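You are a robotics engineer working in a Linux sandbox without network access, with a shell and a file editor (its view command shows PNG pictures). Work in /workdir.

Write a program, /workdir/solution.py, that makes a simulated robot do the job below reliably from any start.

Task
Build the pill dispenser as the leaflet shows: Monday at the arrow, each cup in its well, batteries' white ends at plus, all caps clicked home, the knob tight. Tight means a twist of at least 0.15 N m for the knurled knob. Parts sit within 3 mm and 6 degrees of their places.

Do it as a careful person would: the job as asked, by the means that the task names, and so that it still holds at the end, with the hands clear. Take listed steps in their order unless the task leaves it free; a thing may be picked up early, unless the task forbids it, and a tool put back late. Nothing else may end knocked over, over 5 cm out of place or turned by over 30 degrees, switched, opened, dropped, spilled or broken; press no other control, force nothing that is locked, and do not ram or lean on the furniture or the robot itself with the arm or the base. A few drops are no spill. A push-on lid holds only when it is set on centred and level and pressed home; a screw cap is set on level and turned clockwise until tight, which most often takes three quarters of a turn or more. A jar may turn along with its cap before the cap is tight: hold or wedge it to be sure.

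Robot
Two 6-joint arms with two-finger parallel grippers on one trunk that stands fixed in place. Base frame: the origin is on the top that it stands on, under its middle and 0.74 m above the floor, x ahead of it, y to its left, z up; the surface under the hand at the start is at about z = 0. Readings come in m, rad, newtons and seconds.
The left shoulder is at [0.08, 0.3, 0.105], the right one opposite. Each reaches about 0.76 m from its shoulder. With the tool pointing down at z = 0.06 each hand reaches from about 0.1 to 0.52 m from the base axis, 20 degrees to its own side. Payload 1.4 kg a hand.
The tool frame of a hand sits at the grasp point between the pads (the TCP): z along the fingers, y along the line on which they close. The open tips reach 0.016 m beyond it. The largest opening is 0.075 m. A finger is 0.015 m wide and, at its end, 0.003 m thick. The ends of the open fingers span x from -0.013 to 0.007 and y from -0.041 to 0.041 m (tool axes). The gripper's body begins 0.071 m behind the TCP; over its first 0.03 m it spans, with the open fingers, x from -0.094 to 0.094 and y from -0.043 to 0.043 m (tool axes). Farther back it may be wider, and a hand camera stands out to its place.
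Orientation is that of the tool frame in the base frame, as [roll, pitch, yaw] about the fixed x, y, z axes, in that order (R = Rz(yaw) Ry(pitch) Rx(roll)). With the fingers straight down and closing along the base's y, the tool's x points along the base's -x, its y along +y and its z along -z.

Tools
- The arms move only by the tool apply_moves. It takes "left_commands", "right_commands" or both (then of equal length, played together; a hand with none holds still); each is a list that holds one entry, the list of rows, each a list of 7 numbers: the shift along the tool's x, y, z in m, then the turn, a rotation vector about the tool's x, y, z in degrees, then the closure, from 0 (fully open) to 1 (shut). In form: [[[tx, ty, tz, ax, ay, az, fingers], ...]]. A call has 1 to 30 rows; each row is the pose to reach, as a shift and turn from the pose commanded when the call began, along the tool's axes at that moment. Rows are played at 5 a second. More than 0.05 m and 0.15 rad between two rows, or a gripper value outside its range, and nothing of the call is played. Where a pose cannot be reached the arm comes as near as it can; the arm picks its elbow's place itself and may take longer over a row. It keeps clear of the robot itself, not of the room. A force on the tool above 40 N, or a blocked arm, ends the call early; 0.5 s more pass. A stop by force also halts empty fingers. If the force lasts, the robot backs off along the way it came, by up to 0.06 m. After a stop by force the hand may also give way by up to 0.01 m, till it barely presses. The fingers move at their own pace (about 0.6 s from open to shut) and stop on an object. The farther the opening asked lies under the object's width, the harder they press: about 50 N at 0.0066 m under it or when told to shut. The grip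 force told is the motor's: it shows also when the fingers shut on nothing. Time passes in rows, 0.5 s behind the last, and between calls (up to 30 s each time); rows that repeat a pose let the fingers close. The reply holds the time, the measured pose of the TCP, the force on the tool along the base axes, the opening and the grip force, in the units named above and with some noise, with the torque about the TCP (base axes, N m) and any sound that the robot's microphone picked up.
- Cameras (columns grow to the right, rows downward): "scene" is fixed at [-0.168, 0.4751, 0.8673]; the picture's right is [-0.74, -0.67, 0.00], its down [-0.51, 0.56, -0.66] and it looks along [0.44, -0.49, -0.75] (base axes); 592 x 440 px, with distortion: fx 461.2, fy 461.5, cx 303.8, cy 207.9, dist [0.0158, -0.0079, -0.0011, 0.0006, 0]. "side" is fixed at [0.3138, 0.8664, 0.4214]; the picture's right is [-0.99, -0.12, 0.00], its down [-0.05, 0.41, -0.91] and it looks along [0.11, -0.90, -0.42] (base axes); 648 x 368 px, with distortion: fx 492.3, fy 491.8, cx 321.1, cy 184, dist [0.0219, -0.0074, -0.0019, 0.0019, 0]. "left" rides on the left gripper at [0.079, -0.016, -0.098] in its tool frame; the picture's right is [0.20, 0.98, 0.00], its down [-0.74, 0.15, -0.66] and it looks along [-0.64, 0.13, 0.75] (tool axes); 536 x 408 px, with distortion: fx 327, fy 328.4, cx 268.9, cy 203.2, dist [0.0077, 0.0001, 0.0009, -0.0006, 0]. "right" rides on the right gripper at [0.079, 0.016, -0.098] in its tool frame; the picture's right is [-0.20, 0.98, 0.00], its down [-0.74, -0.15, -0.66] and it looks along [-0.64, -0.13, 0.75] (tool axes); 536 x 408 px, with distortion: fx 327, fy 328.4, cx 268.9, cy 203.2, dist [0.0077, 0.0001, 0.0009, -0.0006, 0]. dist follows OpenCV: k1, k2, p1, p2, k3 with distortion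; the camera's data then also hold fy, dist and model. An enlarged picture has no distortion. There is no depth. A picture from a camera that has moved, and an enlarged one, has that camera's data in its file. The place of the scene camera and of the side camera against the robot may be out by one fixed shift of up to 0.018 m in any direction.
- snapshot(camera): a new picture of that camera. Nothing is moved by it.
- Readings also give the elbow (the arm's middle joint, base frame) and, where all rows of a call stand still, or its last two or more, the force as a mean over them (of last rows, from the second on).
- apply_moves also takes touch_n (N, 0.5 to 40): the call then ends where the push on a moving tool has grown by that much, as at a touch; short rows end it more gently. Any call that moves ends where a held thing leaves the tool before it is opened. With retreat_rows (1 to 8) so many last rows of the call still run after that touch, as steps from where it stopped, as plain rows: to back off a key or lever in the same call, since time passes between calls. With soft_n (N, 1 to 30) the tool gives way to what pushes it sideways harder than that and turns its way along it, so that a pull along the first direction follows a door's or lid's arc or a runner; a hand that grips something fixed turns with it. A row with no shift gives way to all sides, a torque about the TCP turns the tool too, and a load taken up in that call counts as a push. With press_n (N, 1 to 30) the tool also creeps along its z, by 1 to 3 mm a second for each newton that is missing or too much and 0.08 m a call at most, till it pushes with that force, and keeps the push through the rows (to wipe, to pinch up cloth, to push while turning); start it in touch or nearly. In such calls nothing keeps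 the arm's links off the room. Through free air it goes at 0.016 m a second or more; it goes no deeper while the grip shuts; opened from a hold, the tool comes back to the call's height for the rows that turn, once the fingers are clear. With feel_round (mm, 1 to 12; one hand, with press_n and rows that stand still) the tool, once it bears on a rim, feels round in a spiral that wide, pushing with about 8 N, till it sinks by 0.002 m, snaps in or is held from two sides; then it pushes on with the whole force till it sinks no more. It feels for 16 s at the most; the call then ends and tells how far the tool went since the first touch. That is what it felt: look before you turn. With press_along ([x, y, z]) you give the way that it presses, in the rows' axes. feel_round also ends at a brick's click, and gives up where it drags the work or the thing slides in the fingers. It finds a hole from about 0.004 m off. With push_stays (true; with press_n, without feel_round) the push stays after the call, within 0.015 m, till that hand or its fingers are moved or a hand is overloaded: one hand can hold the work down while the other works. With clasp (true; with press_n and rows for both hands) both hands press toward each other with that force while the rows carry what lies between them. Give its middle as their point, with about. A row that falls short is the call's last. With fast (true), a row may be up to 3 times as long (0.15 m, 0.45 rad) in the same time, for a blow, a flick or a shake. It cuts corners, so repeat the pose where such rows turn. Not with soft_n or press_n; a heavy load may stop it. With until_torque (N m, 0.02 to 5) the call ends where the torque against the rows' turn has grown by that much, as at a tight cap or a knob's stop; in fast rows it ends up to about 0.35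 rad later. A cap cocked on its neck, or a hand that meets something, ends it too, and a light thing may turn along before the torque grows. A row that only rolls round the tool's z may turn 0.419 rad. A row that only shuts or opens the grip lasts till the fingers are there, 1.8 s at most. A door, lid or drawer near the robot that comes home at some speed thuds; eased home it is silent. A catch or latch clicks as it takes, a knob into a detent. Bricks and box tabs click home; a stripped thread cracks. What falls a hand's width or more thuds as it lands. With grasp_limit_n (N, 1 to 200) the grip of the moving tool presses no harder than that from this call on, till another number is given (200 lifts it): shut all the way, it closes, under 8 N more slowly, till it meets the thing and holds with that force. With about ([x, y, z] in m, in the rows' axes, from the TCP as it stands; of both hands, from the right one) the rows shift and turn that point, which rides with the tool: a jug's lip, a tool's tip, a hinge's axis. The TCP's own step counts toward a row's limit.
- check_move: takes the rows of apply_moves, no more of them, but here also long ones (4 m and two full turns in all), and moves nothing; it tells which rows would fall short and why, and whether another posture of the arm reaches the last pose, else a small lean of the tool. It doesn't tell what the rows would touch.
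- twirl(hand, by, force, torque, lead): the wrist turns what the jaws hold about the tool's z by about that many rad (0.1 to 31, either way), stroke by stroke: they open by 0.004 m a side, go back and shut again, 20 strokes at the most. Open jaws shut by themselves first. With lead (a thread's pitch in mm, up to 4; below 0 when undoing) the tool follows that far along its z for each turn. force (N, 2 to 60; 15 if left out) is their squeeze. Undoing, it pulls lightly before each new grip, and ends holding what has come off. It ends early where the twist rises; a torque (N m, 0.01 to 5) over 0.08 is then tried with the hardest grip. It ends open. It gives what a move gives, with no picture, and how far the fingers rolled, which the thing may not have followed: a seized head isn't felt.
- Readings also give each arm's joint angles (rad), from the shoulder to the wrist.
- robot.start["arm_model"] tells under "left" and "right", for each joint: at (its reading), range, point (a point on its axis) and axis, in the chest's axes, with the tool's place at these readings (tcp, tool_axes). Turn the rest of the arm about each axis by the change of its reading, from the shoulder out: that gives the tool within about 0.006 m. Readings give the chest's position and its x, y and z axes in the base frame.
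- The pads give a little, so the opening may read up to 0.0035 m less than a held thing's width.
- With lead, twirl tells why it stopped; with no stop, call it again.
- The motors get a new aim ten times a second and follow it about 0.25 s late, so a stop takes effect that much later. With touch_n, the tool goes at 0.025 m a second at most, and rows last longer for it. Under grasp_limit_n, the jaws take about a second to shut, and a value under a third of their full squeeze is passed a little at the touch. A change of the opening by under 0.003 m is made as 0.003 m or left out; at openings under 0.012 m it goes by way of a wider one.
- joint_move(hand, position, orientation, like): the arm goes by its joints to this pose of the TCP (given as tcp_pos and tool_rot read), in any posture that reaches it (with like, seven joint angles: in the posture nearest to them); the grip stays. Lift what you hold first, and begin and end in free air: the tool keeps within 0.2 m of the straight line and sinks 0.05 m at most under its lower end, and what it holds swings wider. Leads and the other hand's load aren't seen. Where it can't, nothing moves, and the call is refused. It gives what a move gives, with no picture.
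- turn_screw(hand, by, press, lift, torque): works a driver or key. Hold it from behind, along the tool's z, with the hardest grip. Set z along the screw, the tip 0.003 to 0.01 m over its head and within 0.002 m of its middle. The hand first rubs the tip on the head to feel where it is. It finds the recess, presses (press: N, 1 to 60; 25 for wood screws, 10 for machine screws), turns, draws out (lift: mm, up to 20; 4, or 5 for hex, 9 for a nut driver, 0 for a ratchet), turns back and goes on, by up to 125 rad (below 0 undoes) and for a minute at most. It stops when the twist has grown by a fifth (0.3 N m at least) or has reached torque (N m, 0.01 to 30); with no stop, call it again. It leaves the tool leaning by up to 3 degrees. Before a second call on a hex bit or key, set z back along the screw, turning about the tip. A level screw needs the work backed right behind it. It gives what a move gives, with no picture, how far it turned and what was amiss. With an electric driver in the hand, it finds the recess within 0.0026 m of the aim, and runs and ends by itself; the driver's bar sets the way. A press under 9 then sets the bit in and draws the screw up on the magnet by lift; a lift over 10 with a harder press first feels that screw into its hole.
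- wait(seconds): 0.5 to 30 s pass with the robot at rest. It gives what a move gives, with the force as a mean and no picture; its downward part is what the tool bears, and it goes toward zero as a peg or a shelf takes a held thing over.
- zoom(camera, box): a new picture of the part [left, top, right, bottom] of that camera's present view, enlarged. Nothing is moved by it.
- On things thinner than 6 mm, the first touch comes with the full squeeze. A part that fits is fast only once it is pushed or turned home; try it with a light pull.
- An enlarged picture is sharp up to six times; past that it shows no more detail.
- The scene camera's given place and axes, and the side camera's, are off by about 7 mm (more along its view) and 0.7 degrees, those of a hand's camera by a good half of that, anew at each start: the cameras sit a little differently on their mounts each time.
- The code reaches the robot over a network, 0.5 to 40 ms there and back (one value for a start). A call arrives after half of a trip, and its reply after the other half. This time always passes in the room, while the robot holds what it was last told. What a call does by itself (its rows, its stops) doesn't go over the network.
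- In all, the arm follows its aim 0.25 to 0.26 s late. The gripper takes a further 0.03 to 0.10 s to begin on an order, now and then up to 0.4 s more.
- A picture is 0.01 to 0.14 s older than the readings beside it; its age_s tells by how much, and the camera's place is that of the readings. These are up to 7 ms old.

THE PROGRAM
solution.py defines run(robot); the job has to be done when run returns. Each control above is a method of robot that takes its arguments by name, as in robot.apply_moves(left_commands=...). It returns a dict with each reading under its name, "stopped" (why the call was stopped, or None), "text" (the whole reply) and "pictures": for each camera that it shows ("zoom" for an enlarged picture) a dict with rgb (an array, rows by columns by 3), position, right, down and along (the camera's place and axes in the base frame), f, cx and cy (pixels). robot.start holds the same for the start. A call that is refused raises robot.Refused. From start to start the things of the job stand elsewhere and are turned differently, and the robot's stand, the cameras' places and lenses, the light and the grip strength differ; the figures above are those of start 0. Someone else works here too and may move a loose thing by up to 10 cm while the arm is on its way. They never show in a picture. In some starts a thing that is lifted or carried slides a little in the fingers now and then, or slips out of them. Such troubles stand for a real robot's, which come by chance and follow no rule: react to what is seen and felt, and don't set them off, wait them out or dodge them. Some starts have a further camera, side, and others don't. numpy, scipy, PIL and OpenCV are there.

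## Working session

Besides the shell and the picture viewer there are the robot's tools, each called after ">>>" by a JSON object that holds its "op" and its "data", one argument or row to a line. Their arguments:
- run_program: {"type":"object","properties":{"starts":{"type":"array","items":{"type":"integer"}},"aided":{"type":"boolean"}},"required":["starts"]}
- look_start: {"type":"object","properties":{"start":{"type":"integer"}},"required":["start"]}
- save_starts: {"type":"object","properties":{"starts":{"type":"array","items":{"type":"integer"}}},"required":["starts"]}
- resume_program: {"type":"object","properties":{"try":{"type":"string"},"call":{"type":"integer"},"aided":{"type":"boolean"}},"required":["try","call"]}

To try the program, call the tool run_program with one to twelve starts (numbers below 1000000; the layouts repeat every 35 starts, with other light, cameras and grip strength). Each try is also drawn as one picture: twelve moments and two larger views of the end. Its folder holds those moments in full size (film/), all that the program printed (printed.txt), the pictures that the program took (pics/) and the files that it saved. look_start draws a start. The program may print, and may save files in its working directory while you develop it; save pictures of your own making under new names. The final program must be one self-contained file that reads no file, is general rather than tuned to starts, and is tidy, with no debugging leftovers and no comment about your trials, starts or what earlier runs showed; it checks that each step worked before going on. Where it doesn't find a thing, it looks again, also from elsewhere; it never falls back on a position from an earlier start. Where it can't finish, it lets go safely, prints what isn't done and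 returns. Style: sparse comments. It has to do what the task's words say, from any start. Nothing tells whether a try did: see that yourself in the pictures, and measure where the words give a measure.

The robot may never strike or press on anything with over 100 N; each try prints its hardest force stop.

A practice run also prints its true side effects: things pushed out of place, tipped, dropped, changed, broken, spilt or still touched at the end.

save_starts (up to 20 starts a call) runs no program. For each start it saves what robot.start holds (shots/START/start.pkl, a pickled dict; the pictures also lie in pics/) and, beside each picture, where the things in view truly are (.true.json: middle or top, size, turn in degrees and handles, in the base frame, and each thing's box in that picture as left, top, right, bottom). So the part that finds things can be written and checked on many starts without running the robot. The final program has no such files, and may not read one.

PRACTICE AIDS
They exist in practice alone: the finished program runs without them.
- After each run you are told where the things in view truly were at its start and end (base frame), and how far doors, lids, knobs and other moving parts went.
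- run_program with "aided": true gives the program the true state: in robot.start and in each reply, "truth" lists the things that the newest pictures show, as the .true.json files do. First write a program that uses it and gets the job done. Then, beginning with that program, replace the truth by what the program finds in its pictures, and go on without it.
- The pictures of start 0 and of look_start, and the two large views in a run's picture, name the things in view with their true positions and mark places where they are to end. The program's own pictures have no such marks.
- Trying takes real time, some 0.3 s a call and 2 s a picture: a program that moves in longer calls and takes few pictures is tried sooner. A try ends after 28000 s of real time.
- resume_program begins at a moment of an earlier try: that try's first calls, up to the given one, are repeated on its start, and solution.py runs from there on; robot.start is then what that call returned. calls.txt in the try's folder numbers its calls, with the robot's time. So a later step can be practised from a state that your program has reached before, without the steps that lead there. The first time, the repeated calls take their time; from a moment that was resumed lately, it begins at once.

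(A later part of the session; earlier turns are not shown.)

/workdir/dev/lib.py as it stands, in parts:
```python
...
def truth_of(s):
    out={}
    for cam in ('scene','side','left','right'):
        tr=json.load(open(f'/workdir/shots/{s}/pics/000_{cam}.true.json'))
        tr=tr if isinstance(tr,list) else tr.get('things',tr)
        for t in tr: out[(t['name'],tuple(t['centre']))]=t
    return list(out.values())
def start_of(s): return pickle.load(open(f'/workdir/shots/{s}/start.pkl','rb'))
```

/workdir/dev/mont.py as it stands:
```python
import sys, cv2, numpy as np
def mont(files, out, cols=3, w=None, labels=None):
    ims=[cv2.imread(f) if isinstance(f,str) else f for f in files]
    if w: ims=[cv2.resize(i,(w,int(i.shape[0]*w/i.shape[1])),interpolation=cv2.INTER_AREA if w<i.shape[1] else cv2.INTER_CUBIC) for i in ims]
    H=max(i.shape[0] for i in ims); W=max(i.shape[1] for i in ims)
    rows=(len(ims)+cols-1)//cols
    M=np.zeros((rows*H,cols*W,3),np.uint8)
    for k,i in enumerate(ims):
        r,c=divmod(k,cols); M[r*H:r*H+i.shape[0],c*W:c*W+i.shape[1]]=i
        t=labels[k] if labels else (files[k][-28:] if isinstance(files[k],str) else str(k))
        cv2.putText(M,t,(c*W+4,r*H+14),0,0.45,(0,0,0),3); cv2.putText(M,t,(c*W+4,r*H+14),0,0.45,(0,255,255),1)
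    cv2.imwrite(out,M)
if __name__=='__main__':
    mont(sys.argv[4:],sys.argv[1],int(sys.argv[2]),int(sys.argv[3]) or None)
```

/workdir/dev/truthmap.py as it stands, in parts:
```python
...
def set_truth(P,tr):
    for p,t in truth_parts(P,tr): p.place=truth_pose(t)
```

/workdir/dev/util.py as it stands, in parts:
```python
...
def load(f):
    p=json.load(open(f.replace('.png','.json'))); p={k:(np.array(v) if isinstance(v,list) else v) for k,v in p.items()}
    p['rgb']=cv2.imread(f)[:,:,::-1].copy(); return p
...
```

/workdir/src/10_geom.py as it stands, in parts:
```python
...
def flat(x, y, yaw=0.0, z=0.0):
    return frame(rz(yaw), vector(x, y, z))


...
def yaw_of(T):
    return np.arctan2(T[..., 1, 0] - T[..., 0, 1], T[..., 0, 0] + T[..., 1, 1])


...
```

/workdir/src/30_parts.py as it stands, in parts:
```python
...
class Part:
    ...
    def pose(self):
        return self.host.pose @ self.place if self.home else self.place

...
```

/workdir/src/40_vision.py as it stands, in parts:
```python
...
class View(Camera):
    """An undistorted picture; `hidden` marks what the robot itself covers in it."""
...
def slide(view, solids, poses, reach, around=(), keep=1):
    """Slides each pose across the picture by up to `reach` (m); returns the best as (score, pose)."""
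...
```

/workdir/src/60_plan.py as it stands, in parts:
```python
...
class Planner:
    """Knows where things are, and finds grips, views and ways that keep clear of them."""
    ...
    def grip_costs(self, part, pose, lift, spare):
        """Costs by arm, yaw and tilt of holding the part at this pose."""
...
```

```bash
cd /workdir; cat src/50_arm.py src/60_plan.py
```

```text
# ---------------------------------------------------------------- the arms

FLIP = np.diag([-1.0, 1.0, -1.0])
WRIST = np.array([0.044, 0.0, 0.1663])
LOW = np.array([-2.583, -1.535, 0.4, -1.535, 0.6, -2.059])
HIGH = np.array([3.019, 2.059, 3.0, 1.535, 2.55, 2.059])
UPPER, FORE, FORE_UP, LINK = 0.264, np.hypot(0.245, 0.06), np.arctan2(0.06, 0.245), 0.074
OPEN = 0.075

# Joint offsets, the sag of two wrist joints, a shift of the whole arm and a last tweak of the camera's mount
USUAL = np.r_[np.zeros(6), -5.2 * DEG, -10 * DEG, np.zeros(9)]
SPREAD = np.r_[np.array([0.8, 0.6, 0.6, 3.5, 3, 2, 1.2, 2.5]) * DEG, [25 * MM] * 3, [0.4 * MM] * 3, [0.35 * DEG] * 3]

# Balls (x, y, z, radius) round one finger, y from its pad, and round the rest of the hand
FINGER = np.array([(1, 2, 12, 5), (-4, 2, 8, 5), (2, 2.5, 4, 6), (-10, 2.5, -2, 7), (1, 3, -8, 8), (-21, 4, -15, 9),
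                   (0, 6, -26, 11), (-35, 7, -28, 13), (-58, 9, -42, 16), (-85, 9, -51, 16), (-28, 9, -48, 16),
                   (0, 9, -48, 16)]) * MM
PALM = np.array([(x, y, -72, 26) for x in (-80, -44, -6) for y in (-26, 26)]
                + [(-44, 0, -105, 42), (-44, 0, -145, 46), (86, 0, -104, 36), (35, 0, -112, 24)]) * MM
FINGER_HULL = np.array([(x, y, z) for xs, ys, z in (((-7, 5), (-0.5, 4), 17), ((-31, 9), (-0.5, 10), -20),
                                                    ((-100, 14), (-0.5, 24), -55)) for x in xs for y in ys]) * MM


def tool(p, yaw=0.0, tilt=0.0):
    """The tool at p, pointing down but for a tilt toward the heading `yaw`."""
    return frame(rz(yaw) @ ry(-np.asarray(tilt, float)) @ FLIP, p)


def skeleton(side, q):
    """The places of the shoulder, the elbow, the forearm's two ends and the wrist, and the tool's pose."""
    q = np.moveaxis(q, -1, 0)
    slope, pitch = q[1] + q[2] - np.pi / 2, q[1] + q[2] + q[3] - np.pi
    r = np.cumsum(vector(0.02, UPPER * np.sin(q[1]), 0.06 * np.sin(slope), 0.245 * np.cos(slope), -LINK * np.sin(pitch)), -1)
    z = np.cumsum(vector(0.105, UPPER * np.cos(q[1]), 0.06 * np.cos(slope), -0.245 * np.sin(slope), -LINK * np.cos(pitch)), -1)
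    heading = -side * q[0]
    joints = vector(0.06 + r * np.cos(heading)[..., None], 0.3 * side + r * np.sin(heading)[..., None], z)
    R = rz(heading) @ ry(pitch) @ rx(side * (q[4] - np.pi / 2)) @ rz(side * q[5]) @ FLIP
    return joints, frame(R, joints[..., 4, :] + R @ WRIST)


def solve(side, T):
    """The joint angles for a pose of the tool; nan where it is too far."""
    x, y, z = np.moveaxis(apply(T, -WRIST) - [0.06, 0.3 * side, 0.105], -1, 0)
    heading = np.arctan2(y, x)
    M = rz(-heading) @ T[..., :3, :3] @ FLIP
    pitch, lean = np.arctan2(M[..., 0, 2], M[..., 2, 2]), -np.arcsin(np.clip(M[..., 1, 2], -1, 1))
    r, z = np.hypot(x, y) - 0.02 + LINK * np.sin(pitch), z + LINK * np.cos(pitch)
    with np.errstate(invalid='ignore'):
        bend = np.arccos((r * r + z * z - UPPER ** 2 - FORE ** 2) / (2 * UPPER * FORE))
    shoulder = np.arctan2(r, z) - np.arctan2(FORE * np.sin(bend), UPPER + FORE * np.cos(bend))
    return vector(-side * heading, shoulder, bend + FORE_UP, pitch + np.pi - shoulder - bend - FORE_UP,
                  np.pi / 2 + side * lean, side * np.arctan2(M[..., 1, 0], M[..., 1, 1]))


class Arm:
    """One arm with its camera. Joint angles are always as read; poses are true ones, as far as `bias` knows them."""

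    def __init__(self, robot, hand):
        self.robot, self.hand, self.side = robot, hand, 1 if hand == 'left' else -1
        self.foot = np.array([0.06, 0.3 * self.side, 0.0])
        self.bias, self.closure = USUAL.copy(), 0.0
        self.load = self.grip = None
        self.take(robot.start)
        self.command = self.reading
        self.lens = robot.start['pictures'].get(hand) or robot.snapshot(camera=hand)['pictures'][hand]
        self.nominal_mount = self.finger_mount = inv(self.reading) @ camera_of(self.lens)
        self.bias[8:11] -= self.drift(self.bias)

    def take(self, reply):
        R = Rotation.from_euler('xyz', reply[self.hand + '_tool_rot']).as_matrix()
        self.reading = frame(R, reply[self.hand + '_tcp_pos'])
        self.q, self.gap = solve(self.side, self.reading), reply[self.hand + '_finger_gap']

    def bend(self, q, bias):
        """By how much the true joint angles differ from those read."""
        joints, T = skeleton(self.side, q)
        heading, pitch = -self.side * q[..., 0], q[..., 1:4].sum(-1) - np.pi
        weight = apply(T, np.array([-0.03, 0, -0.11]))
        axes = rz(heading)[..., 1], self.side * (rz(heading) @ ry(pitch))[..., 0]
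        levers = weight + 0.44 * joints[..., 4, :] - 1.44 * joints[..., 3, :], weight - joints[..., 4, :]
        sag = [np.cross(axis, lever)[..., 2] for axis, lever in zip(axes, levers)]
        return bias[:6] + vector(0, 0, 0, bias[6] * sag[0], bias[7] * sag[1], 0)

    def pose_at(self, q, bias=None):
        bias = self.bias if bias is None else bias
        return shift(*bias[8:11]) @ skeleton(self.side, q + self.bend(q, bias))[1]

    def drift(self, bias):
        """The error of the TCP's reading straight ahead of the arm, where it is known to be small."""
        ahead = tool(self.foot + [0.336, 0, 0.12])
        return (self.pose_at(solve(self.side, ahead), bias) - ahead)[:3, 3]

    def joints_for(self, T):
        q = solve(self.side, shift(*-self.bias[8:11]) @ T)
        return q - self.bend(q - self.bias[:6], self.bias)

    def room(self, q):
        """How far the joints are from their ends."""
        both = np.stack([q, q + self.bias[:6]])
        return np.nan_to_num(np.minimum(both - LOW, HIGH - both).min((0, -1)), nan=-1)

    def heading(self, p):
        return np.arctan2(p[..., 1] - self.foot[1], p[..., 0] - self.foot[0])

    @property
    def pose(self):
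        return self.pose_at(self.q)

    def mount(self, bias=None):
        return nudged(np.eye(4), (self.bias if bias is None else bias)[11:]) @ self.finger_mount

    def balls(self, q, gap, load=None):
        """Centres and radii of balls round the fingers, the rest of the hand, the arm and the load's balls."""
        joints, T = skeleton(self.side, q + self.bend(q, self.bias))
        finger = FINGER + [0, gap / 2, 0, 0]
        hand = np.concatenate([finger, finger * [1, -1, 1, 1], PALM] + ([] if load is None else [load]))
        steps = np.array([0.4, 0.7, 1, 2, 2.25, 2.5, 2.75, 3, 4])
        links = np.maximum(1 - abs(steps[:, None] - np.arange(5)), 0) @ joints
        radii = np.array([42, 42, 56, 50, 42, 40, 42, 52, 56]) * MM
        return np.concatenate([apply(T, hand[:, :3]), links], -2) + self.bias[8:11], np.r_[hand[:, 3], radii]

    def play(self, path, gap=None, **options):
        """Runs through rows of joint angles; returns the last reply."""
        if gap is not None:
            self.closure = float(np.clip(1 - gap / OPEN, 0, 1))
        poses = skeleton(self.side, np.asarray(path))[1]
        for first in range(0, len(poses), 30):
            steps = between(np.eye(4), inv(self.command) @ poses[first:first + 30]) * np.repeat([1, 1 / DEG], 3)
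            rows = np.c_[steps, np.full(len(steps), self.closure)].tolist()
            reply = self.robot.apply_moves(**{self.hand + '_commands': [rows]}, **options)
            self.take(reply)
            self.command = poses[first:first + 30][-1]
            self.cut_short = bool(reply['stopped']) or 'out of reach' in reply['text']
            if self.cut_short:
                self.command = self.reading
                break
        return reply

    @property
    def aim(self):
        return solve(self.side, self.command)

    def rows_to(self, goal, start=None, step=0.042):
        """Rows along a straight line in joint space, none longer than a row may be."""
        start = self.aim if start is None else start
        fine = skeleton(self.side, np.linspace(start, goal, 25))[1]
        moves = between(fine[:-1], fine[1:])
        count = int(24 * max(norm(moves[:, :3]).max() / step, norm(moves[:, 3:]).max() / 0.135)) + 1
        return np.linspace(start, goal, count + 1)[1:]

    def glide(self, T, step=0.02, hold=0, **options):
        """Moves the tool straight to T."""
        start = self.pose_at(self.aim)
        move = between(start, T)
        count = int(max(norm(move[:3]) / step, norm(move[3:]) / 0.12)) + 1
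        path = self.joints_for(nudged(start, np.minimum(np.arange(1, count + hold + 1) / count, 1)[:, None] * move))
        if np.isnan(path).any():
            raise Trouble('out of reach')
        return self.play(path, **options)

    def settle(self, T, within=0.4 * MM, tries=4, point=(0, 0, 0.012)):
        """Brings the tool to rest at T in free air. A fading wiggle takes the joints' friction out of where it stops."""
        goal = self.joints_for(T)
        wiggle = 0.02 * (-0.78) ** np.arange(9)[:, None] * np.array([0.7, 1, 1, -1, 1, 1])
        for attempt in range(tries):
            self.play(np.r_[self.rows_to(goal, step=0.02), goal + wiggle, [goal]])
            miss = apply(T, np.array(point)) - apply(self.pose, np.array(point))
            self.command = nudged(self.command, between(self.command, self.reading) / (1 + attempt))
            if norm(miss[:2]) < within and abs(miss[2]) < 3 * within:
                break
        return miss

    def set_gap(self, gap, **options):
        return self.play([self.aim], gap, **options)

    def view(self, points=None):
        """A picture from the hand's camera, enlarged to just hold these points."""
        size = np.array(self.lens['rgb'].shape[1::-1])
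        low, high = np.zeros(2), size
        if points is not None:
            pixels = np.clip(Camera(self.lens, self.pose @ self.mount()).pixel(points), 0, size)
            span = size * np.clip((np.ptp(pixels, axis=0) / size).max(), 0.25, 1)
            low = np.clip((pixels.min(0) + pixels.max(0) - span) / 2, 0, size - span)
            high = low + span
        picture = self.robot.zoom(camera=self.hand, box=np.r_[low, high].round().astype(int).tolist())['pictures']['zoom']
        self.reading = camera_of(picture) @ inv(self.nominal_mount)
        self.q = solve(self.side, self.reading)
        view = View(picture, self.pose @ self.mount())
        view.q, view.hand = self.q, self.pose
        for s, part in itertools.product((-1, 1), (np.s_[:8], np.s_[4:])):
            view.hide(apply(self.pose, (FINGER_HULL[part] + [0, self.gap / 2, 0]) * [1, s, 1]), 1.2 * MM)
        view.hide(apply(self.pose, np.array(list(itertools.product((-95, 8), (-70, 70), (-54, -75)))) * MM), 1.2 * MM)
        return view


# ---------------------------------------------------------------- planning

YAWS = np.arange(36) * 10 * DEG
TILTS = np.array([-20, -10, 0, 6, 12, 20, 28, 36]) * DEG
PINCH = np.array([0, 0, 0.011])  # where the pads meet a part, in the tool frame
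MARGIN = 0.02
LOOSE_HEIGHT = 0.04  # travel stays above this, since loose things may have been moved
HOVER = 0.05


def grasps(part):
    """Poses of the tool on a part, by yaw and tilt."""
    G = tool((0, 0, 0), YAWS[:, None], TILTS)
    height = part.tip + 5 * MM + 3 * MM * abs(np.sin(TILTS))
    return shift(z=height) @ G @ shift(*-PINCH)


def opening(part, spare=22 * MM):
    return min(part.width + spare, OPEN)


class Planner:
    """Knows where things are, and finds grips, views and ways that keep clear of them."""

    def __init__(self, robot):
        self.robot = robot
        self.arms = [Arm(robot, 'left'), Arm(robot, 'right')]
        self.base, self.parts = leaflet_steps()
        self.bench = None
        self.fixtures = []
        self.random = np.random.default_rng(0)

    def other(self, arm):
        return self.arms[arm is self.arms[0]]

    def things(self, without=()):
        """The solids of all that stands on the table."""
        held = [arm.load for arm in self.arms]
        known = [p for p in [self.base] + self.parts if p.place is not None and p not in without and p not in held]
        return self.fixtures + [solid for part in known for solid in placed(part.solids, part.pose)]

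    def obstacles(self, without=()):
        return MOUNTINGS + ([] if self.bench is None else placed(BENCH, self.bench)) + self.things(without)

    def clearance(self, arm, q, gap, solids, load=None, floor=-1.0, other=None):
        """The least distance of an arm and its load from the solids, a floor, itself and the other arm."""
        centres, radii = arm.balls(q, gap, load)
        least = np.minimum(distance_to(solids, centres, 0.09), centres[..., 2] - floor) - radii
        other_arm = self.other(arm)
        far, sizes = other_arm.balls(other_arm.q if other is None else other, OPEN)
        if abs(far[:, 1] - centres[..., 1].mean()).min() < 0.7:
            apart = np.sqrt(np.maximum((centres ** 2).sum(-1)[..., None] + (far ** 2).sum(-1) - 2 * centres @ far.T, 0))
            least = np.minimum(least, (apart - sizes).min(-1) - radii)
        own = norm(centres[..., :-9, None, :] - centres[..., None, -9:-7, :]).min(-1) - radii[:-9] - 0.03
        return np.minimum(least.min(-1), own.min(-1))

    @staticmethod
    def load_balls(arm):
        return None if arm.load is None else np.c_[apply(arm.grip, arm.load.balls[:, :3]), arm.load.balls[:, 3]]

    def route(self, arm, goal, gap):
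        """Corners, in joint space, of a short way to the goal."""
        start, solids, load = arm.aim, self.obstacles(), self.load_balls(arm)
        clear = partial(self.clearance, arm, gap=gap, solids=solids, load=load, floor=LOOSE_HEIGHT)
        ends = np.array([start, goal])
        end_places, end_room = skeleton(arm.side, ends)[1][:, :3, 3], clear(ends)

        def passable(a, b):
            q = arm.rows_to(b, a, step=0.015)
            away = norm(skeleton(arm.side, q)[1][:, None, :3, 3] - end_places)
            return (clear(q) >= np.minimum((end_room + 0.2 * away).min(1), MARGIN) - 1 * MM).all()

        if passable(start, goal):
            return [goal]
        for boldness in (0.6, 1.0, 1.4, 1.8):
            share = np.clip(self.random.uniform(-0.4, 1.4, (500, 1)), 0, 1)
            q = start + share * (goal - start) + self.random.normal(0, boldness, (500, 6)) * [0.15, 0.3, 0.3, 0.25, 0.06, 0.3]
            q = q[(arm.room(q) > 0.04) & (skeleton(arm.side, q)[1][:, 2, 2] < -0.6)]
            nodes = np.r_[ends, q[clear(q) > MARGIN][:70]]
            lengths = norm((nodes[:, None] - nodes) * [1, 1, 1, 0.8, 0.8, 0.3]) + 0.1
            lengths[0, 1] = lengths[1, 0] = np.inf
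            tried = set()
            for _ in range(150):
                before = shortest_path(lengths, indices=0, return_predecessors=True)[1]
                way = [1]
                while way[-1] > 0:
                    way.append(before[way[-1]])
                if way[-1] < 0:
                    break
                for a, b in zip(way, way[1:]):
                    if (a, b) not in tried and not passable(nodes[b], nodes[a]):
                        lengths[a, b] = lengths[b, a] = np.inf
                        break
                    tried.add((a, b))
                else:
                    return nodes[way[-2::-1]]
        raise Trouble('no clear way')

    def travel(self, arm, T, gap=None):
        rows, at = [], arm.aim
        for corner in self.route(arm, arm.joints_for(T), max(arm.gap, gap or 0)):
            rows += [*arm.rows_to(corner, at), corner]
            at = corner
        arm.play(rows, gap)
        if arm.cut_short:
            raise Trouble('stopped on the way')

    def rest_pose(self, arm):
        """Folded, and turned as far from the work as the room allows."""
        heading = arm.side * np.arange(70, -21, -10) * DEG
        T = tool(arm.foot + vector(0.25 * np.cos(heading), 0.25 * np.sin(heading), 0.17), heading, 15 * DEG)
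        room = self.clearance(arm, arm.joints_for(T), OPEN, [] if self.bench is None else placed(BENCH, self.bench))
        return T[np.argmax(np.minimum(room, 0.03))]

    def give_way(self, arm):
        """Sends the other arm to rest."""
        other = self.other(arm)
        T = self.rest_pose(other)
        if norm(between(other.pose, T)[:3]) > 0.03:
            self.travel(other, T)

    def effort(self, arm, T, lift, gap, solids):
        """How awkward it is to come down from `lift` to each of the poses T; inf where the arm can't."""
        q = arm.joints_for(shift(z=np.array([0, 0.4, 1])[:, None] * lift) @ T.reshape(-1, 4, 4))
        room, cost = arm.room(q).min(0), np.full(q.shape[1], np.inf)
        ok = np.flatnonzero(room > 0.045)
        if len(ok):
            other = self.other(arm)
            clear = self.clearance(arm, q[:, ok], gap, solids, other=other.joints_for(self.rest_pose(other))).min(0)
            stretch = np.maximum(q[0, ok, 2] - 2.0, 0)
            cost[ok] = np.where(clear > 0, 0.06 / room[ok] + 0.003 / (abs(clear) + 0.002) + stretch, np.inf)
        return cost.reshape(T.shape[:-2])

    def grip_costs(self, part, pose, lift, spare):
        """Costs by arm, yaw and tilt of holding the part at this pose."""
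        costs = np.full((2, len(YAWS), len(TILTS)), np.inf)
        yaws = np.arange(9, 45, 36 // (part.ways or 36)) % 36
        T, solids = pose @ grasps(part)[yaws], self.obstacles([part])
        for k, arm in enumerate(self.arms):
            costs[k, yaws] = self.effort(arm, T, lift, opening(part, spare), solids) + 2.5 * (TILTS - 4 * DEG) ** 2
        return costs

    def free_spots(self, part):
        """Places on the table where the part can be put down for a new grip, the roomiest near its seat first."""
        spots = vector(*np.meshgrid(np.arange(0.12, 0.5, 0.025), np.arange(-0.6, 0.6, 0.025)), 0.006).reshape(-1, 3)
        room = distance_to(self.obstacles([part]), spots, part.radius + 0.06) - part.radius
        cost = norm(spots - part.host.pose[:3, 3]) + 0.5 * norm(spots - part.pose[:3, 3]) - 4 * room
        chosen = []
        for spot in spots[np.argsort(cost)][room[np.argsort(cost)] > 0.018]:
            if all(norm(spot - earlier) > 0.06 for earlier in chosen):
                chosen.append(spot)
        return chosen[:16]

    def next_move(self, part):
        """The arm, its grip and where the part goes: onto its seat if one grip will do, else onto a free spot."""
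        taking = self.grip_costs(part, part.pose, HOVER, 22 * MM)
        seat = part.host.pose @ part.seat
        placing = self.grip_costs(part, seat, part.lift + 6 * MM, 8 * MM)
        steps = np.arange(0, 36, 36 // (part.turns or 36))
        turned = np.array([np.roll(placing, -k, 1) for k in steps])
        total = taking + turned
        k, arm, yaw, tilt = np.unravel_index(total.argmin(), total.shape)
        best = total.min(), arm, yaw, tilt, part.seat @ flat(0, 0, YAWS[steps[k]]), True
        if best[0] > 2.6:
            later = turned.min(0)
            turns = np.arange(0, 9 if part.ways == 4 else 36, 3 if part.ways else 36)
            for spot, turn in itertools.product(self.free_spots(part), turns):
                pose = flat(spot[0], spot[1], YAWS[turn])
                there = self.grip_costs(part, pose, HOVER, 22 * MM)
                for k in range(1 if part.ways else 36):
                    rolled = np.roll(there, -k, 1)
                    total = taking + rolled + (rolled + later).min() + 1.0
                    if total.min() < best[0]:
                        best = (total.min(), *np.unravel_index(total.argmin(), total.shape), pose @ flat(0, 0, YAWS[k]), False)
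        cost, arm, yaw, tilt, target, final = best
        if not np.isfinite(cost):
            raise Trouble('no grip reaches the ' + part.name)
        return self.arms[arm], grasps(part)[yaw, tilt], target, final

    def viewpoints(self, arm, point, distances, tilts=(-15, 0, 10, 20, 30), leans=(0,)):
        """Poses of the tool from which its camera looks at the point, and their costs."""
        yaw, tilt, lean, distance = (a.ravel() for a in np.meshgrid(np.arange(-100, 101, 20), tilts, leans, distances))
        T = tool((0, 0, 0), arm.heading(point) + yaw * DEG, tilt * DEG) @ frame(rx(lean * DEG))
        camera = T @ arm.mount()
        T[:, :3, 3] = point - camera[:, :3, 3] - distance[:, None] * (camera[:, :3, :3] @ unit(np.array([0, -0.3, 1])))
        q = arm.joints_for(T)
        keep = arm.room(q) > 0.06
        T, q, distance = T[keep], q[keep], distance[keep]
        if not len(T):
            return T, distance
        other = self.other(arm)
        keep = self.clearance(arm, q, OPEN, self.obstacles(), self.load_balls(arm), LOOSE_HEIGHT,
                              other.joints_for(self.rest_pose(other))) > MARGIN
        slant = 1 - unit(apply(T, arm.mount()[:3, 3]) - point)[:, 2]
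        return T[keep], (5 * distance + 2 * slant + 0.05 / arm.room(q))[keep]
```

```bash
cd /workdir; cat dev/lib.py dev/truthmap.py dev/plan_test.py
```

```text
import sys,os; sys.path.insert(0,'/workdir/dev')
import pickle,glob,json,time
for f in sorted(glob.glob('/workdir/src/*.py')): exec(compile(open(f).read(),f,'exec'))
np.set_printoptions(precision=3,suppress=True,linewidth=200)
from mont import mont
from util import load,rect
def draw(view,fits,scale=1):
    im=cv2.resize(view.rgb[:,:,::-1],None,fx=scale,fy=scale,interpolation=cv2.INTER_CUBIC).copy()
    cs,_=cv2.findContours(cv2.resize(view.hidden,None,fx=scale,fy=scale,interpolation=cv2.INTER_NEAREST),cv2.RETR_LIST,cv2.CHAIN_APPROX_SIMPLE); cv2.drawContours(im,cs,-1,(255,128,0),1)
    for f in fits:
        for e in f.edges:
            if e.view is not view: continue
            w=e.misses(f.T,1.5)[1]
            for p,k in zip(view.pixel(apply(f.T,e.local)),w):
                cv2.circle(im,tuple(np.round(((p+0.5)*scale-0.5)*16).astype(int)),16,(0,255,0) if k>0.4 else (255,0,255),-1,cv2.LINE_AA,4)
    return im
FING=np.array([(x,y,z) for xs,ys,z in (((-9,5),(-0.5,4),17),((-30,11),(-0.5,12),-20),((-75,17),(-0.5,33),-62)) for x in xs for y in ys])*MM
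def cover_fingers(view,hand,gap,pad=2.5*MM):
    for s in (-1,1):
        pts=(FING+[0,gap/2,0])*[1,s,1]
        for a,b in ((0,8),(4,12)):
            cv2.fillConvexPoly(view.hidden,cv2.convexHull(np.round(view.pixel(apply(hand,pts[a:b]))).astype(np.int32)),1)
    body=[(x*MM,y*MM,z*MM) for x in(-95,8) for y in(-70,70) for z in(-58,-75)]
    cv2.fillConvexPoly(view.hidden,cv2.convexHull(np.round(view.pixel(apply(hand,body))).astype(np.int32)),1)
    k=int(pad*view.f/0.13)*2+1
    view.hidden=cv2.dilate(view.hidden,np.ones((k,k),np.uint8))
def dimfit(model,P,shots,free,prior=3.0,iters=4,spread=[.02]*3+[.06]*3,reach=6,verbose=True):
    """shots: dicts with views,guess,T"""
    P=dict(P); P0=dict(P)
    for it in range(iters):
        S=model(P); H=np.eye(len(free))/prior**2*1e-6*1e6; g=np.array([(P0[k]-P[k]) for k in free])/prior**2; sc=[]
        Sd=[model({**P,k:P[k]+1e-4}) for k in free]
        for sh in shots:
            sp=sh.get('spread',spread); ar=sh.get('around',())
            f=Fit(sh["views"],S,sh["guess"],np.diag(sp)**2,reach=reach,start=sh['T'],around=ar); sh['T']=f.T; sh['fit']=f; sc.append(f.score)
            if f.score<0.3: continue
            A=[];M=[];W=[]
            for e in f.edges:
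                v=e.view; e.measure(5); miss,w,sl=e.misses(f.T,3.0 if it<iters-2 else 1.5)
                pts=apply(f.T,e.local); D=np.zeros((len(e),len(free)))
                for k in np.unique(e.owner):
                    so=S[k]; ST=f.T@so.T; dist=v.depth(ST[:3,3]+ST[:3,2]*so.z.mean()); spc=6*dist/v.f
                    r0=apply(ST,so.rims(apply(inv(ST),v.eye),spc)[1]); m=np.flatnonzero(e.owner==k)
                    near=np.argmin(((pts[m,None]-r0[None])**2).sum(2),1)
                    for j,Sj in enumerate(Sd):
                        s2=Sj[k]
                        if np.array_equal(s2.T,so.T) and np.array_equal(s2.z,so.z) and s2.radius==so.radius and s2.bore==so.bore and s2.fillet==so.fillet and np.array_equal(s2.outline,so.outline): continue
                        ST2=f.T@s2.T; r1=apply(ST2,s2.rims(apply(inv(ST2),v.eye),spc)[1])
                        if len(r1)==len(r0): D[m,j]=((r1-r0)[near]*sl[m,:3]).sum(1)/1e-4
                A.append(np.c_[sl,D]);M.append(miss);W.append(w)
            A,M,W=map(np.concatenate,(A,M,W)); N=(A.T*W/5)@A; b=(A.T*W/5)@M
            pr=np.diag(np.asarray(sp,float)**-2); N[:6,:6]+=pr; b[:6]+=pr@between(f.T,sh['guess'])
            K=N[6:,:6]@np.linalg.inv(N[:6,:6]); H+=N[6:,6:]-K@N[:6,6:]; g+=b[6:]-K@b[:6]
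        d=np.linalg.solve(H,g)
        for k,x in zip(free,d): P[k]+=x*(1.5 if it<iters-2 else 1)
        if verbose: print(it,'score %.3f min %.2f'%(np.mean(sc),np.min(sc)),'maxstep %.2f'%np.abs(d).max(),flush=True)
    sd=np.sqrt(np.diag(np.linalg.inv(H)))
    print(', '.join('%s=%.2f'%(k,P[k])+('(%.1f)'%s if s>0.15 else '') for k,s in zip(free,sd)))
    return P
def mount_of(pic,T,gap):
    v=View(pic); v.T=inv(T)@v.T; S=finger_model(gap)
    C=np.diag([.003]*3+[.005]*3)**2; f=Fit([v],S,np.eye(4),C,reach=24); f=Fit([v],S,np.eye(4),C,reach=8,start=f.T)
    return f.T
def shots_of(word,runs=(19,17)):
    out=[]
    for run in runs:
        D=pickle.load(open(f'/workdir/runs/007_start{run}/log.pkl','rb'))
        for l in D['log']:
            if word in l['thing']['name']:
                vs=[View(p) for p in l['pics']]
                for v in vs: cover_fingers(v,l['T'],0.075,6*MM)
                t=l['thing']; out.append(dict(views=vs,thing=t,run=run,h=l['h'],hand=l['T']))
    return out
def truth_of(s):
    out={}
    for cam in ('scene','side','left','right'):
        tr=json.load(open(f'/workdir/shots/{s}/pics/000_{cam}.true.json'))
        tr=tr if isinstance(tr,list) else tr.get('things',tr)
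        for t in tr: out[(t['name'],tuple(t['centre']))]=t
    return list(out.values())
def start_of(s): return pickle.load(open(f'/workdir/shots/{s}/start.pkl','rb'))
def truth_pose(t):
    n=t['name']; c=t['centre']; z=t['foot_top_z'][0]; T=flat(c[0],c[1],(t['yaw']+90)*DEG,z)
    if n=='dispenser base': T=T@shift(0.04)
    if n=='dispenser cover': T=T@shift(0.0065)
    return T
def truth_parts(P,tr):
    out=[]; bats=[p for p in P.parts if p.name=='battery']
    for t in tr:
        n=t['name']
        if n=='dispenser base': out.append((P.base,t))
        elif n=='dispenser battery':
            if bats: out.append((bats.pop(0),t))
        else:
            n={'dispenser cover':'cover','cover washer':'washer','knurled knob':'knob'}.get(n,n).replace(' dose','')
            out+=[(p,t) for p in P.parts if p.name.lower()==n]
    return out
def set_truth(P,tr):
    for p,t in truth_parts(P,tr): p.place=truth_pose(t)
exec(open('/workdir/dev/lib.py').read())
exec(open('/workdir/dev/truthmap.py').read())
class R: pass
for s in map(int,sys.argv[1:]) if len(sys.argv)>1 else range(35):
    r=R(); r.start=start_of(s); P=Planner(r); tr=truth_of(s); set_truth(P,tr)
    v=View(r.start['pictures']['scene']); b=P.base.pose
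    P.bench=flat(0.53,slide(v,LEAFLET,[flat(0.53,b[1,3])],0.1)[0][1][1,3])
    out=[]; t0=time.time()
    for p in P.parts:
        if p.place is None: out.append('?'+p.name[:3]); p.place,p.home=p.seat,True; continue
        txt=p.name[:3]+':'
        try:
            for k in range(3):
                arm,G,target,final=P.next_move(p); txt+='%s%d'%(arm.hand[0].upper(),round(np.degrees(np.arcsin(-G[2,0]))))
                if final: break
                p.place=target
        except Trouble as e: txt+='FAIL'
        out.append(txt); p.place,p.home=p.seat,True
    print(s,'%.0fs'%(time.time()-t0),' '.join(out),flush=True)
```

View /workdir/start0/pics/000_scene.png

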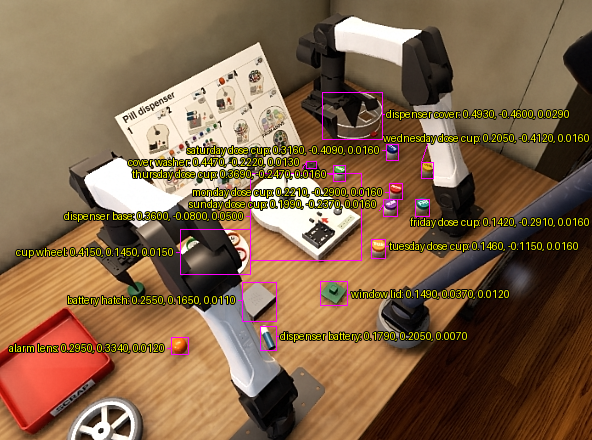

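```bash
cd /workdir; ls v | head -80; ls runs; cat dev/mont.py dev/util.py; cat dev/e4.py; cat runs/009*/printed.txt | head -30
```

```text
a.png
m1.png
m2.png
m3.png
003_start24
004_start24
005_start24
006_start12
006_start2
006_start24
006_start5
007_start17
007_start19
008_start12
008_start24
009_start12
import sys, cv2, numpy as np
def mont(files, out, cols=3, w=None, labels=None):
    ims=[cv2.imread(f) if isinstance(f,str) else f for f in files]
    if w: ims=[cv2.resize(i,(w,int(i.shape[0]*w/i.shape[1])),interpolation=cv2.INTER_AREA if w<i.shape[1] else cv2.INTER_CUBIC) for i in ims]
    H=max(i.shape[0] for i in ims); W=max(i.shape[1] for i in ims)
    rows=(len(ims)+cols-1)//cols
    M=np.zeros((rows*H,cols*W,3),np.uint8)
    for k,i in enumerate(ims):
        r,c=divmod(k,cols); M[r*H:r*H+i.shape[0],c*W:c*W+i.shape[1]]=i
        t=labels[k] if labels else (files[k][-28:] if isinstance(files[k],str) else str(k))
        cv2.putText(M,t,(c*W+4,r*H+14),0,0.45,(0,0,0),3); cv2.putText(M,t,(c*W+4,r*H+14),0,0.45,(0,255,255),1)
    cv2.imwrite(out,M)
if __name__=='__main__':
    mont(sys.argv[4:],sys.argv[1],int(sys.argv[2]),int(sys.argv[3]) or None)
import json,cv2,numpy as np,pickle,glob
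from scipy.spatial.transform import Rotation as Rot
np.set_printoptions(precision=4,suppress=True,linewidth=200)
def load(f):
    p=json.load(open(f.replace('.png','.json'))); p={k:(np.array(v) if isinstance(v,list) else v) for k,v in p.items()}
    p['rgb']=cv2.imread(f)[:,:,::-1].copy(); return p
def grid(f,out,scale=2,step=50):
    im=cv2.imread(f); im=cv2.resize(im,None,fx=scale,fy=scale,interpolation=cv2.INTER_CUBIC)
    for x in range(0,im.shape[1]//scale,step):
        cv2.putText(im,str(x),(x*scale,10),0,0.35,(255,0,255),1)
        for y in range(0,im.shape[0]//scale,step): cv2.circle(im,(x*scale,y*scale),1,(255,0,255),-1)
    for y in range(0,im.shape[0]//scale,step): cv2.putText(im,str(y),(0,y*scale+4),0,0.35,(255,0,255),1)
    if out: cv2.imwrite(out,im)
    return im
def rect(p,z,x0,x1,y0,y1,res=0.00025,T=np.eye(4),step=10):
    xs=np.arange(x0,x1,res); ys=np.arange(y1,y0,-res); X,Y=np.meshgrid(xs,ys)
    W=np.stack([X,Y,np.full_like(X,z)],-1)@T[:3,:3].T+T[:3,3]
    c=(W-p['position'])@np.array([p['right'],p['down'],p['along']]).T
    u=p['f']*c[...,0]/c[...,2]+p['cx']; v=p.get('fy',p['f'])*c[...,1]/c[...,2]+p['cy']
    im=cv2.remap(p['rgb'][:,:,::-1],u.astype('f'),v.astype('f'),cv2.INTER_CUBIC).copy()
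    for x in range(int(np.ceil(x0*1000/step))*step,int(x1*1000),step):
        U=int(round((x/1000-x0)/res)); cv2.putText(im,str(x),(U-12,12),0,0.35,(255,0,255),1)
        for y in range(int(np.ceil(y0*1000/step))*step,int(y1*1000),step):
            V=int(round((y1-y/1000)/res)); cv2.drawMarker(im,(U,V),(255,0,255),0,3); cv2.putText(im,str(y),(0,V+4),0,0.35,(255,0,255),1)
    return im
def run(robot):
    a=Arm(robot,'left')
    def err(T): return (a.T[:3,3]-T[:3,3])*1000
    T0=tool([0.38,0.2,0.1],0,0.1); a.joint(T0); q0=inverse(a.h,T0)
    def stats(name,E):
        E=np.array(E); print(name,'mean',E.mean(0).round(2),'std',E.std(0).round(2)); 
    rng=np.random.default_rng(0)
    def seq(name,f,n=8):
        for jitter in (0,1):
            E=[]
            for k in range(n):
                T=frame(p=rng.uniform(-0.002,0.002,3)*jitter)@T0
                a.play(f(T)); E.append(err(T))
            stats(name+' jit%d'%jitter,E)
    J=lambda T,d:forward(a.h,inverse(a.h,T)+d)
    one=np.ones(6)
    seq('descent',lambda T:[frame(p=[0,0,z])@T for z in (0.015,0.015,0.01,0.005,0)])
    seq('all+ 20 fast',lambda T:[J(T,-0.02*one)]*2+[T])
    seq('all+ 20 slow',lambda T:[J(T,-0.02*one)]*2+[J(T,-d*one) for d in (0.015,0.01,0.005,0)])
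    seq('dither2',lambda T:[J(T,0.014*(-0.75)**k*one) for k in range(8) for _ in range(2)]+[T],6)
    seq('dither1',lambda T:[J(T,0.025*(-0.8)**k*one) for k in range(10)]+[T],6)
descent jit0 mean [-0.35 -0.66 -1.2 ] std [0.32 0.18 0.49]
descent jit1 mean [ 0.02 -0.8   0.68] std [0.48 0.5  1.32]
all+ 20 fast jit0 mean [2.62 0.01 3.47] std [0.65 0.38 0.75]
all+ 20 fast jit1 mean [3.26 0.01 4.09] std [0.64 0.37 0.61]
all+ 20 slow jit0 mean [2.09 0.01 2.66] std [0.55 0.26 0.37]
all+ 20 slow jit1 mean [ 2.5  -0.17  3.15] std [0.52 0.33 0.91]
dither2 jit0 mean [-0.05 -0.12 -0.42] std [0.34 0.33 0.51]
dither2 jit1 mean [ 0.01  0.19 -1.22] std [0.32 0.21 0.32]
dither1 jit0 mean [-0.03  0.25 -0.65] std [0.21 0.22 0.51]
dither1 jit1 mean [ 0.24  0.14 -0.92] std [0.41 0.3  0.47]
```

```bash
cd /workdir; cat > dev/t.py <<'E'
exec(open('/workdir/dev/lib.py').read())
exec(open('/workdir/dev/truthmap.py').read())
class R: pass
for s,name in ((0,'Friday cup'),(3,'cover'),(11,'cover'),(4,'battery'),(7,'battery'),(11,'battery'),(18,'battery'),(26,'battery'),(7,'alarm lens'),(9,'battery hatch'),(5,'window lid'),(19,'window lid')):
    r=R(); r.start=start_of(s); P=Planner(r); tr=truth_of(s); set_truth(P,tr)
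    v=View(r.start['pictures']['scene']); b=P.base.pose
    P.bench=flat(0.53,slide(v,LEAFLET,[flat(0.53,b[1,3])],0.1)[0][1][1,3])
    for p in P.parts:
        if p.place is None: p.place,p.home=p.seat,True; continue
        if p.name==name:
            t=P.grip_costs(p,p.pose,HOVER,22*MM); pl=P.grip_costs(p,p.host.pose@p.seat,p.lift+6*MM,8*MM)
            print(s,name,'at',p.pose[:2,3],round(yaw_of(p.pose)/DEG),'base',b[:2,3],round(yaw_of(b)/DEG),'take',np.isfinite(t).sum((1,2)),'place',np.isfinite(pl).sum((1,2)),'bench y %.2f'%P.bench[1,3])
        p.place,p.home=p.seat,True
E
python dev/t.py
```

```text
0 Friday cup at [ 0.142 -0.291] -29 base [ 0.4  -0.08] 0 take [0 0] place [14 50] bench y -0.05
3 cover at [ 0.4935 -0.7483] -3 base [ 0.302  -0.3683] 179 take [0 0] place [ 0 74] bench y -0.37
11 cover at [ 0.5096 -0.7001] -170 base [ 0.4   -0.386] 0 take [0 0] place [ 0 60] bench y -0.38
4 battery at [0.14  0.249] -139 base [0.4  0.12] 0 take [0 0] place [11  3] bench y 0.14
4 battery at [0.225 0.29 ] -124 base [0.4  0.12] 0 take [6 0] place [10  3] bench y 0.14
7 battery at [0.127 0.464] -38 base [0.397  0.1197] 1 take [4 0] place [10  3] bench y 0.12
7 battery at [0.115 0.208] 16 base [0.397  0.1197] 1 take [0 0] place [10  3] bench y 0.12
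11 battery at [ 0.147 -0.305] 45 base [ 0.4   -0.386] 0 take [0 0] place [ 0 14] bench y -0.38
11 battery at [ 0.174 -0.418] 0 base [ 0.4   -0.386] 0 take [0 7] place [ 0 14] bench y -0.38
18 battery at [ 0.119 -0.025] -122 base [ 0.35 -0.13] 0 take [1 3] place [5 8] bench y -0.14
18 battery at [ 0.027 -0.07 ] 83 base [ 0.35 -0.13] 0 take [0 0] place [5 8] bench y -0.14
26 battery at [0.366 0.303] 85 base [ 0.4  -0.18] 0 take [0 0] place [ 3 10] bench y -0.19
26 battery at [ 0.11  -0.011] 8 base [ 0.4  -0.18] 0 take [6 7] place [ 4 10] bench y -0.19
7 alarm lens at [0.426 0.605] -81 base [0.397  0.1197] 1 take [0 0] place [170 129] bench y 0.12
9 battery hatch at [0.025 0.141] 179 base [ 0.4  -0.08] 0 take [0 0] place [6 7] bench y -0.07
5 window lid at [0.312 0.283] -32 base [ 0.3788 -0.1798] 6 take [0 0] place [ 1 18] bench y -0.23
19 window lid at [0.328 0.594] 122 base [0.4  0.12] 0 take [0 0] place [14  4] bench y 0.10
```

```bash
cd /workdir; python dev/mont.py v/a.png 3 0 shots/5/pics/000_scene.png shots/19/pics/000_scene.png shots/7/pics/000_scene.png shots/26/pics/000_scene.png shots/9/pics/000_scene.png shots/18/pics/000_scene.png; python - <<'E'
import pickle,numpy as np
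s=pickle.load(open('/workdir/shots/0/start.pkl','rb'))
for j in s['arm_model']['left']['joints'] if 'joints' in s['arm_model']['left'] else s['arm_model']['left']: print(j)
E
```

```text
at
range
point
axis
slides
tcp
tool_axes
```

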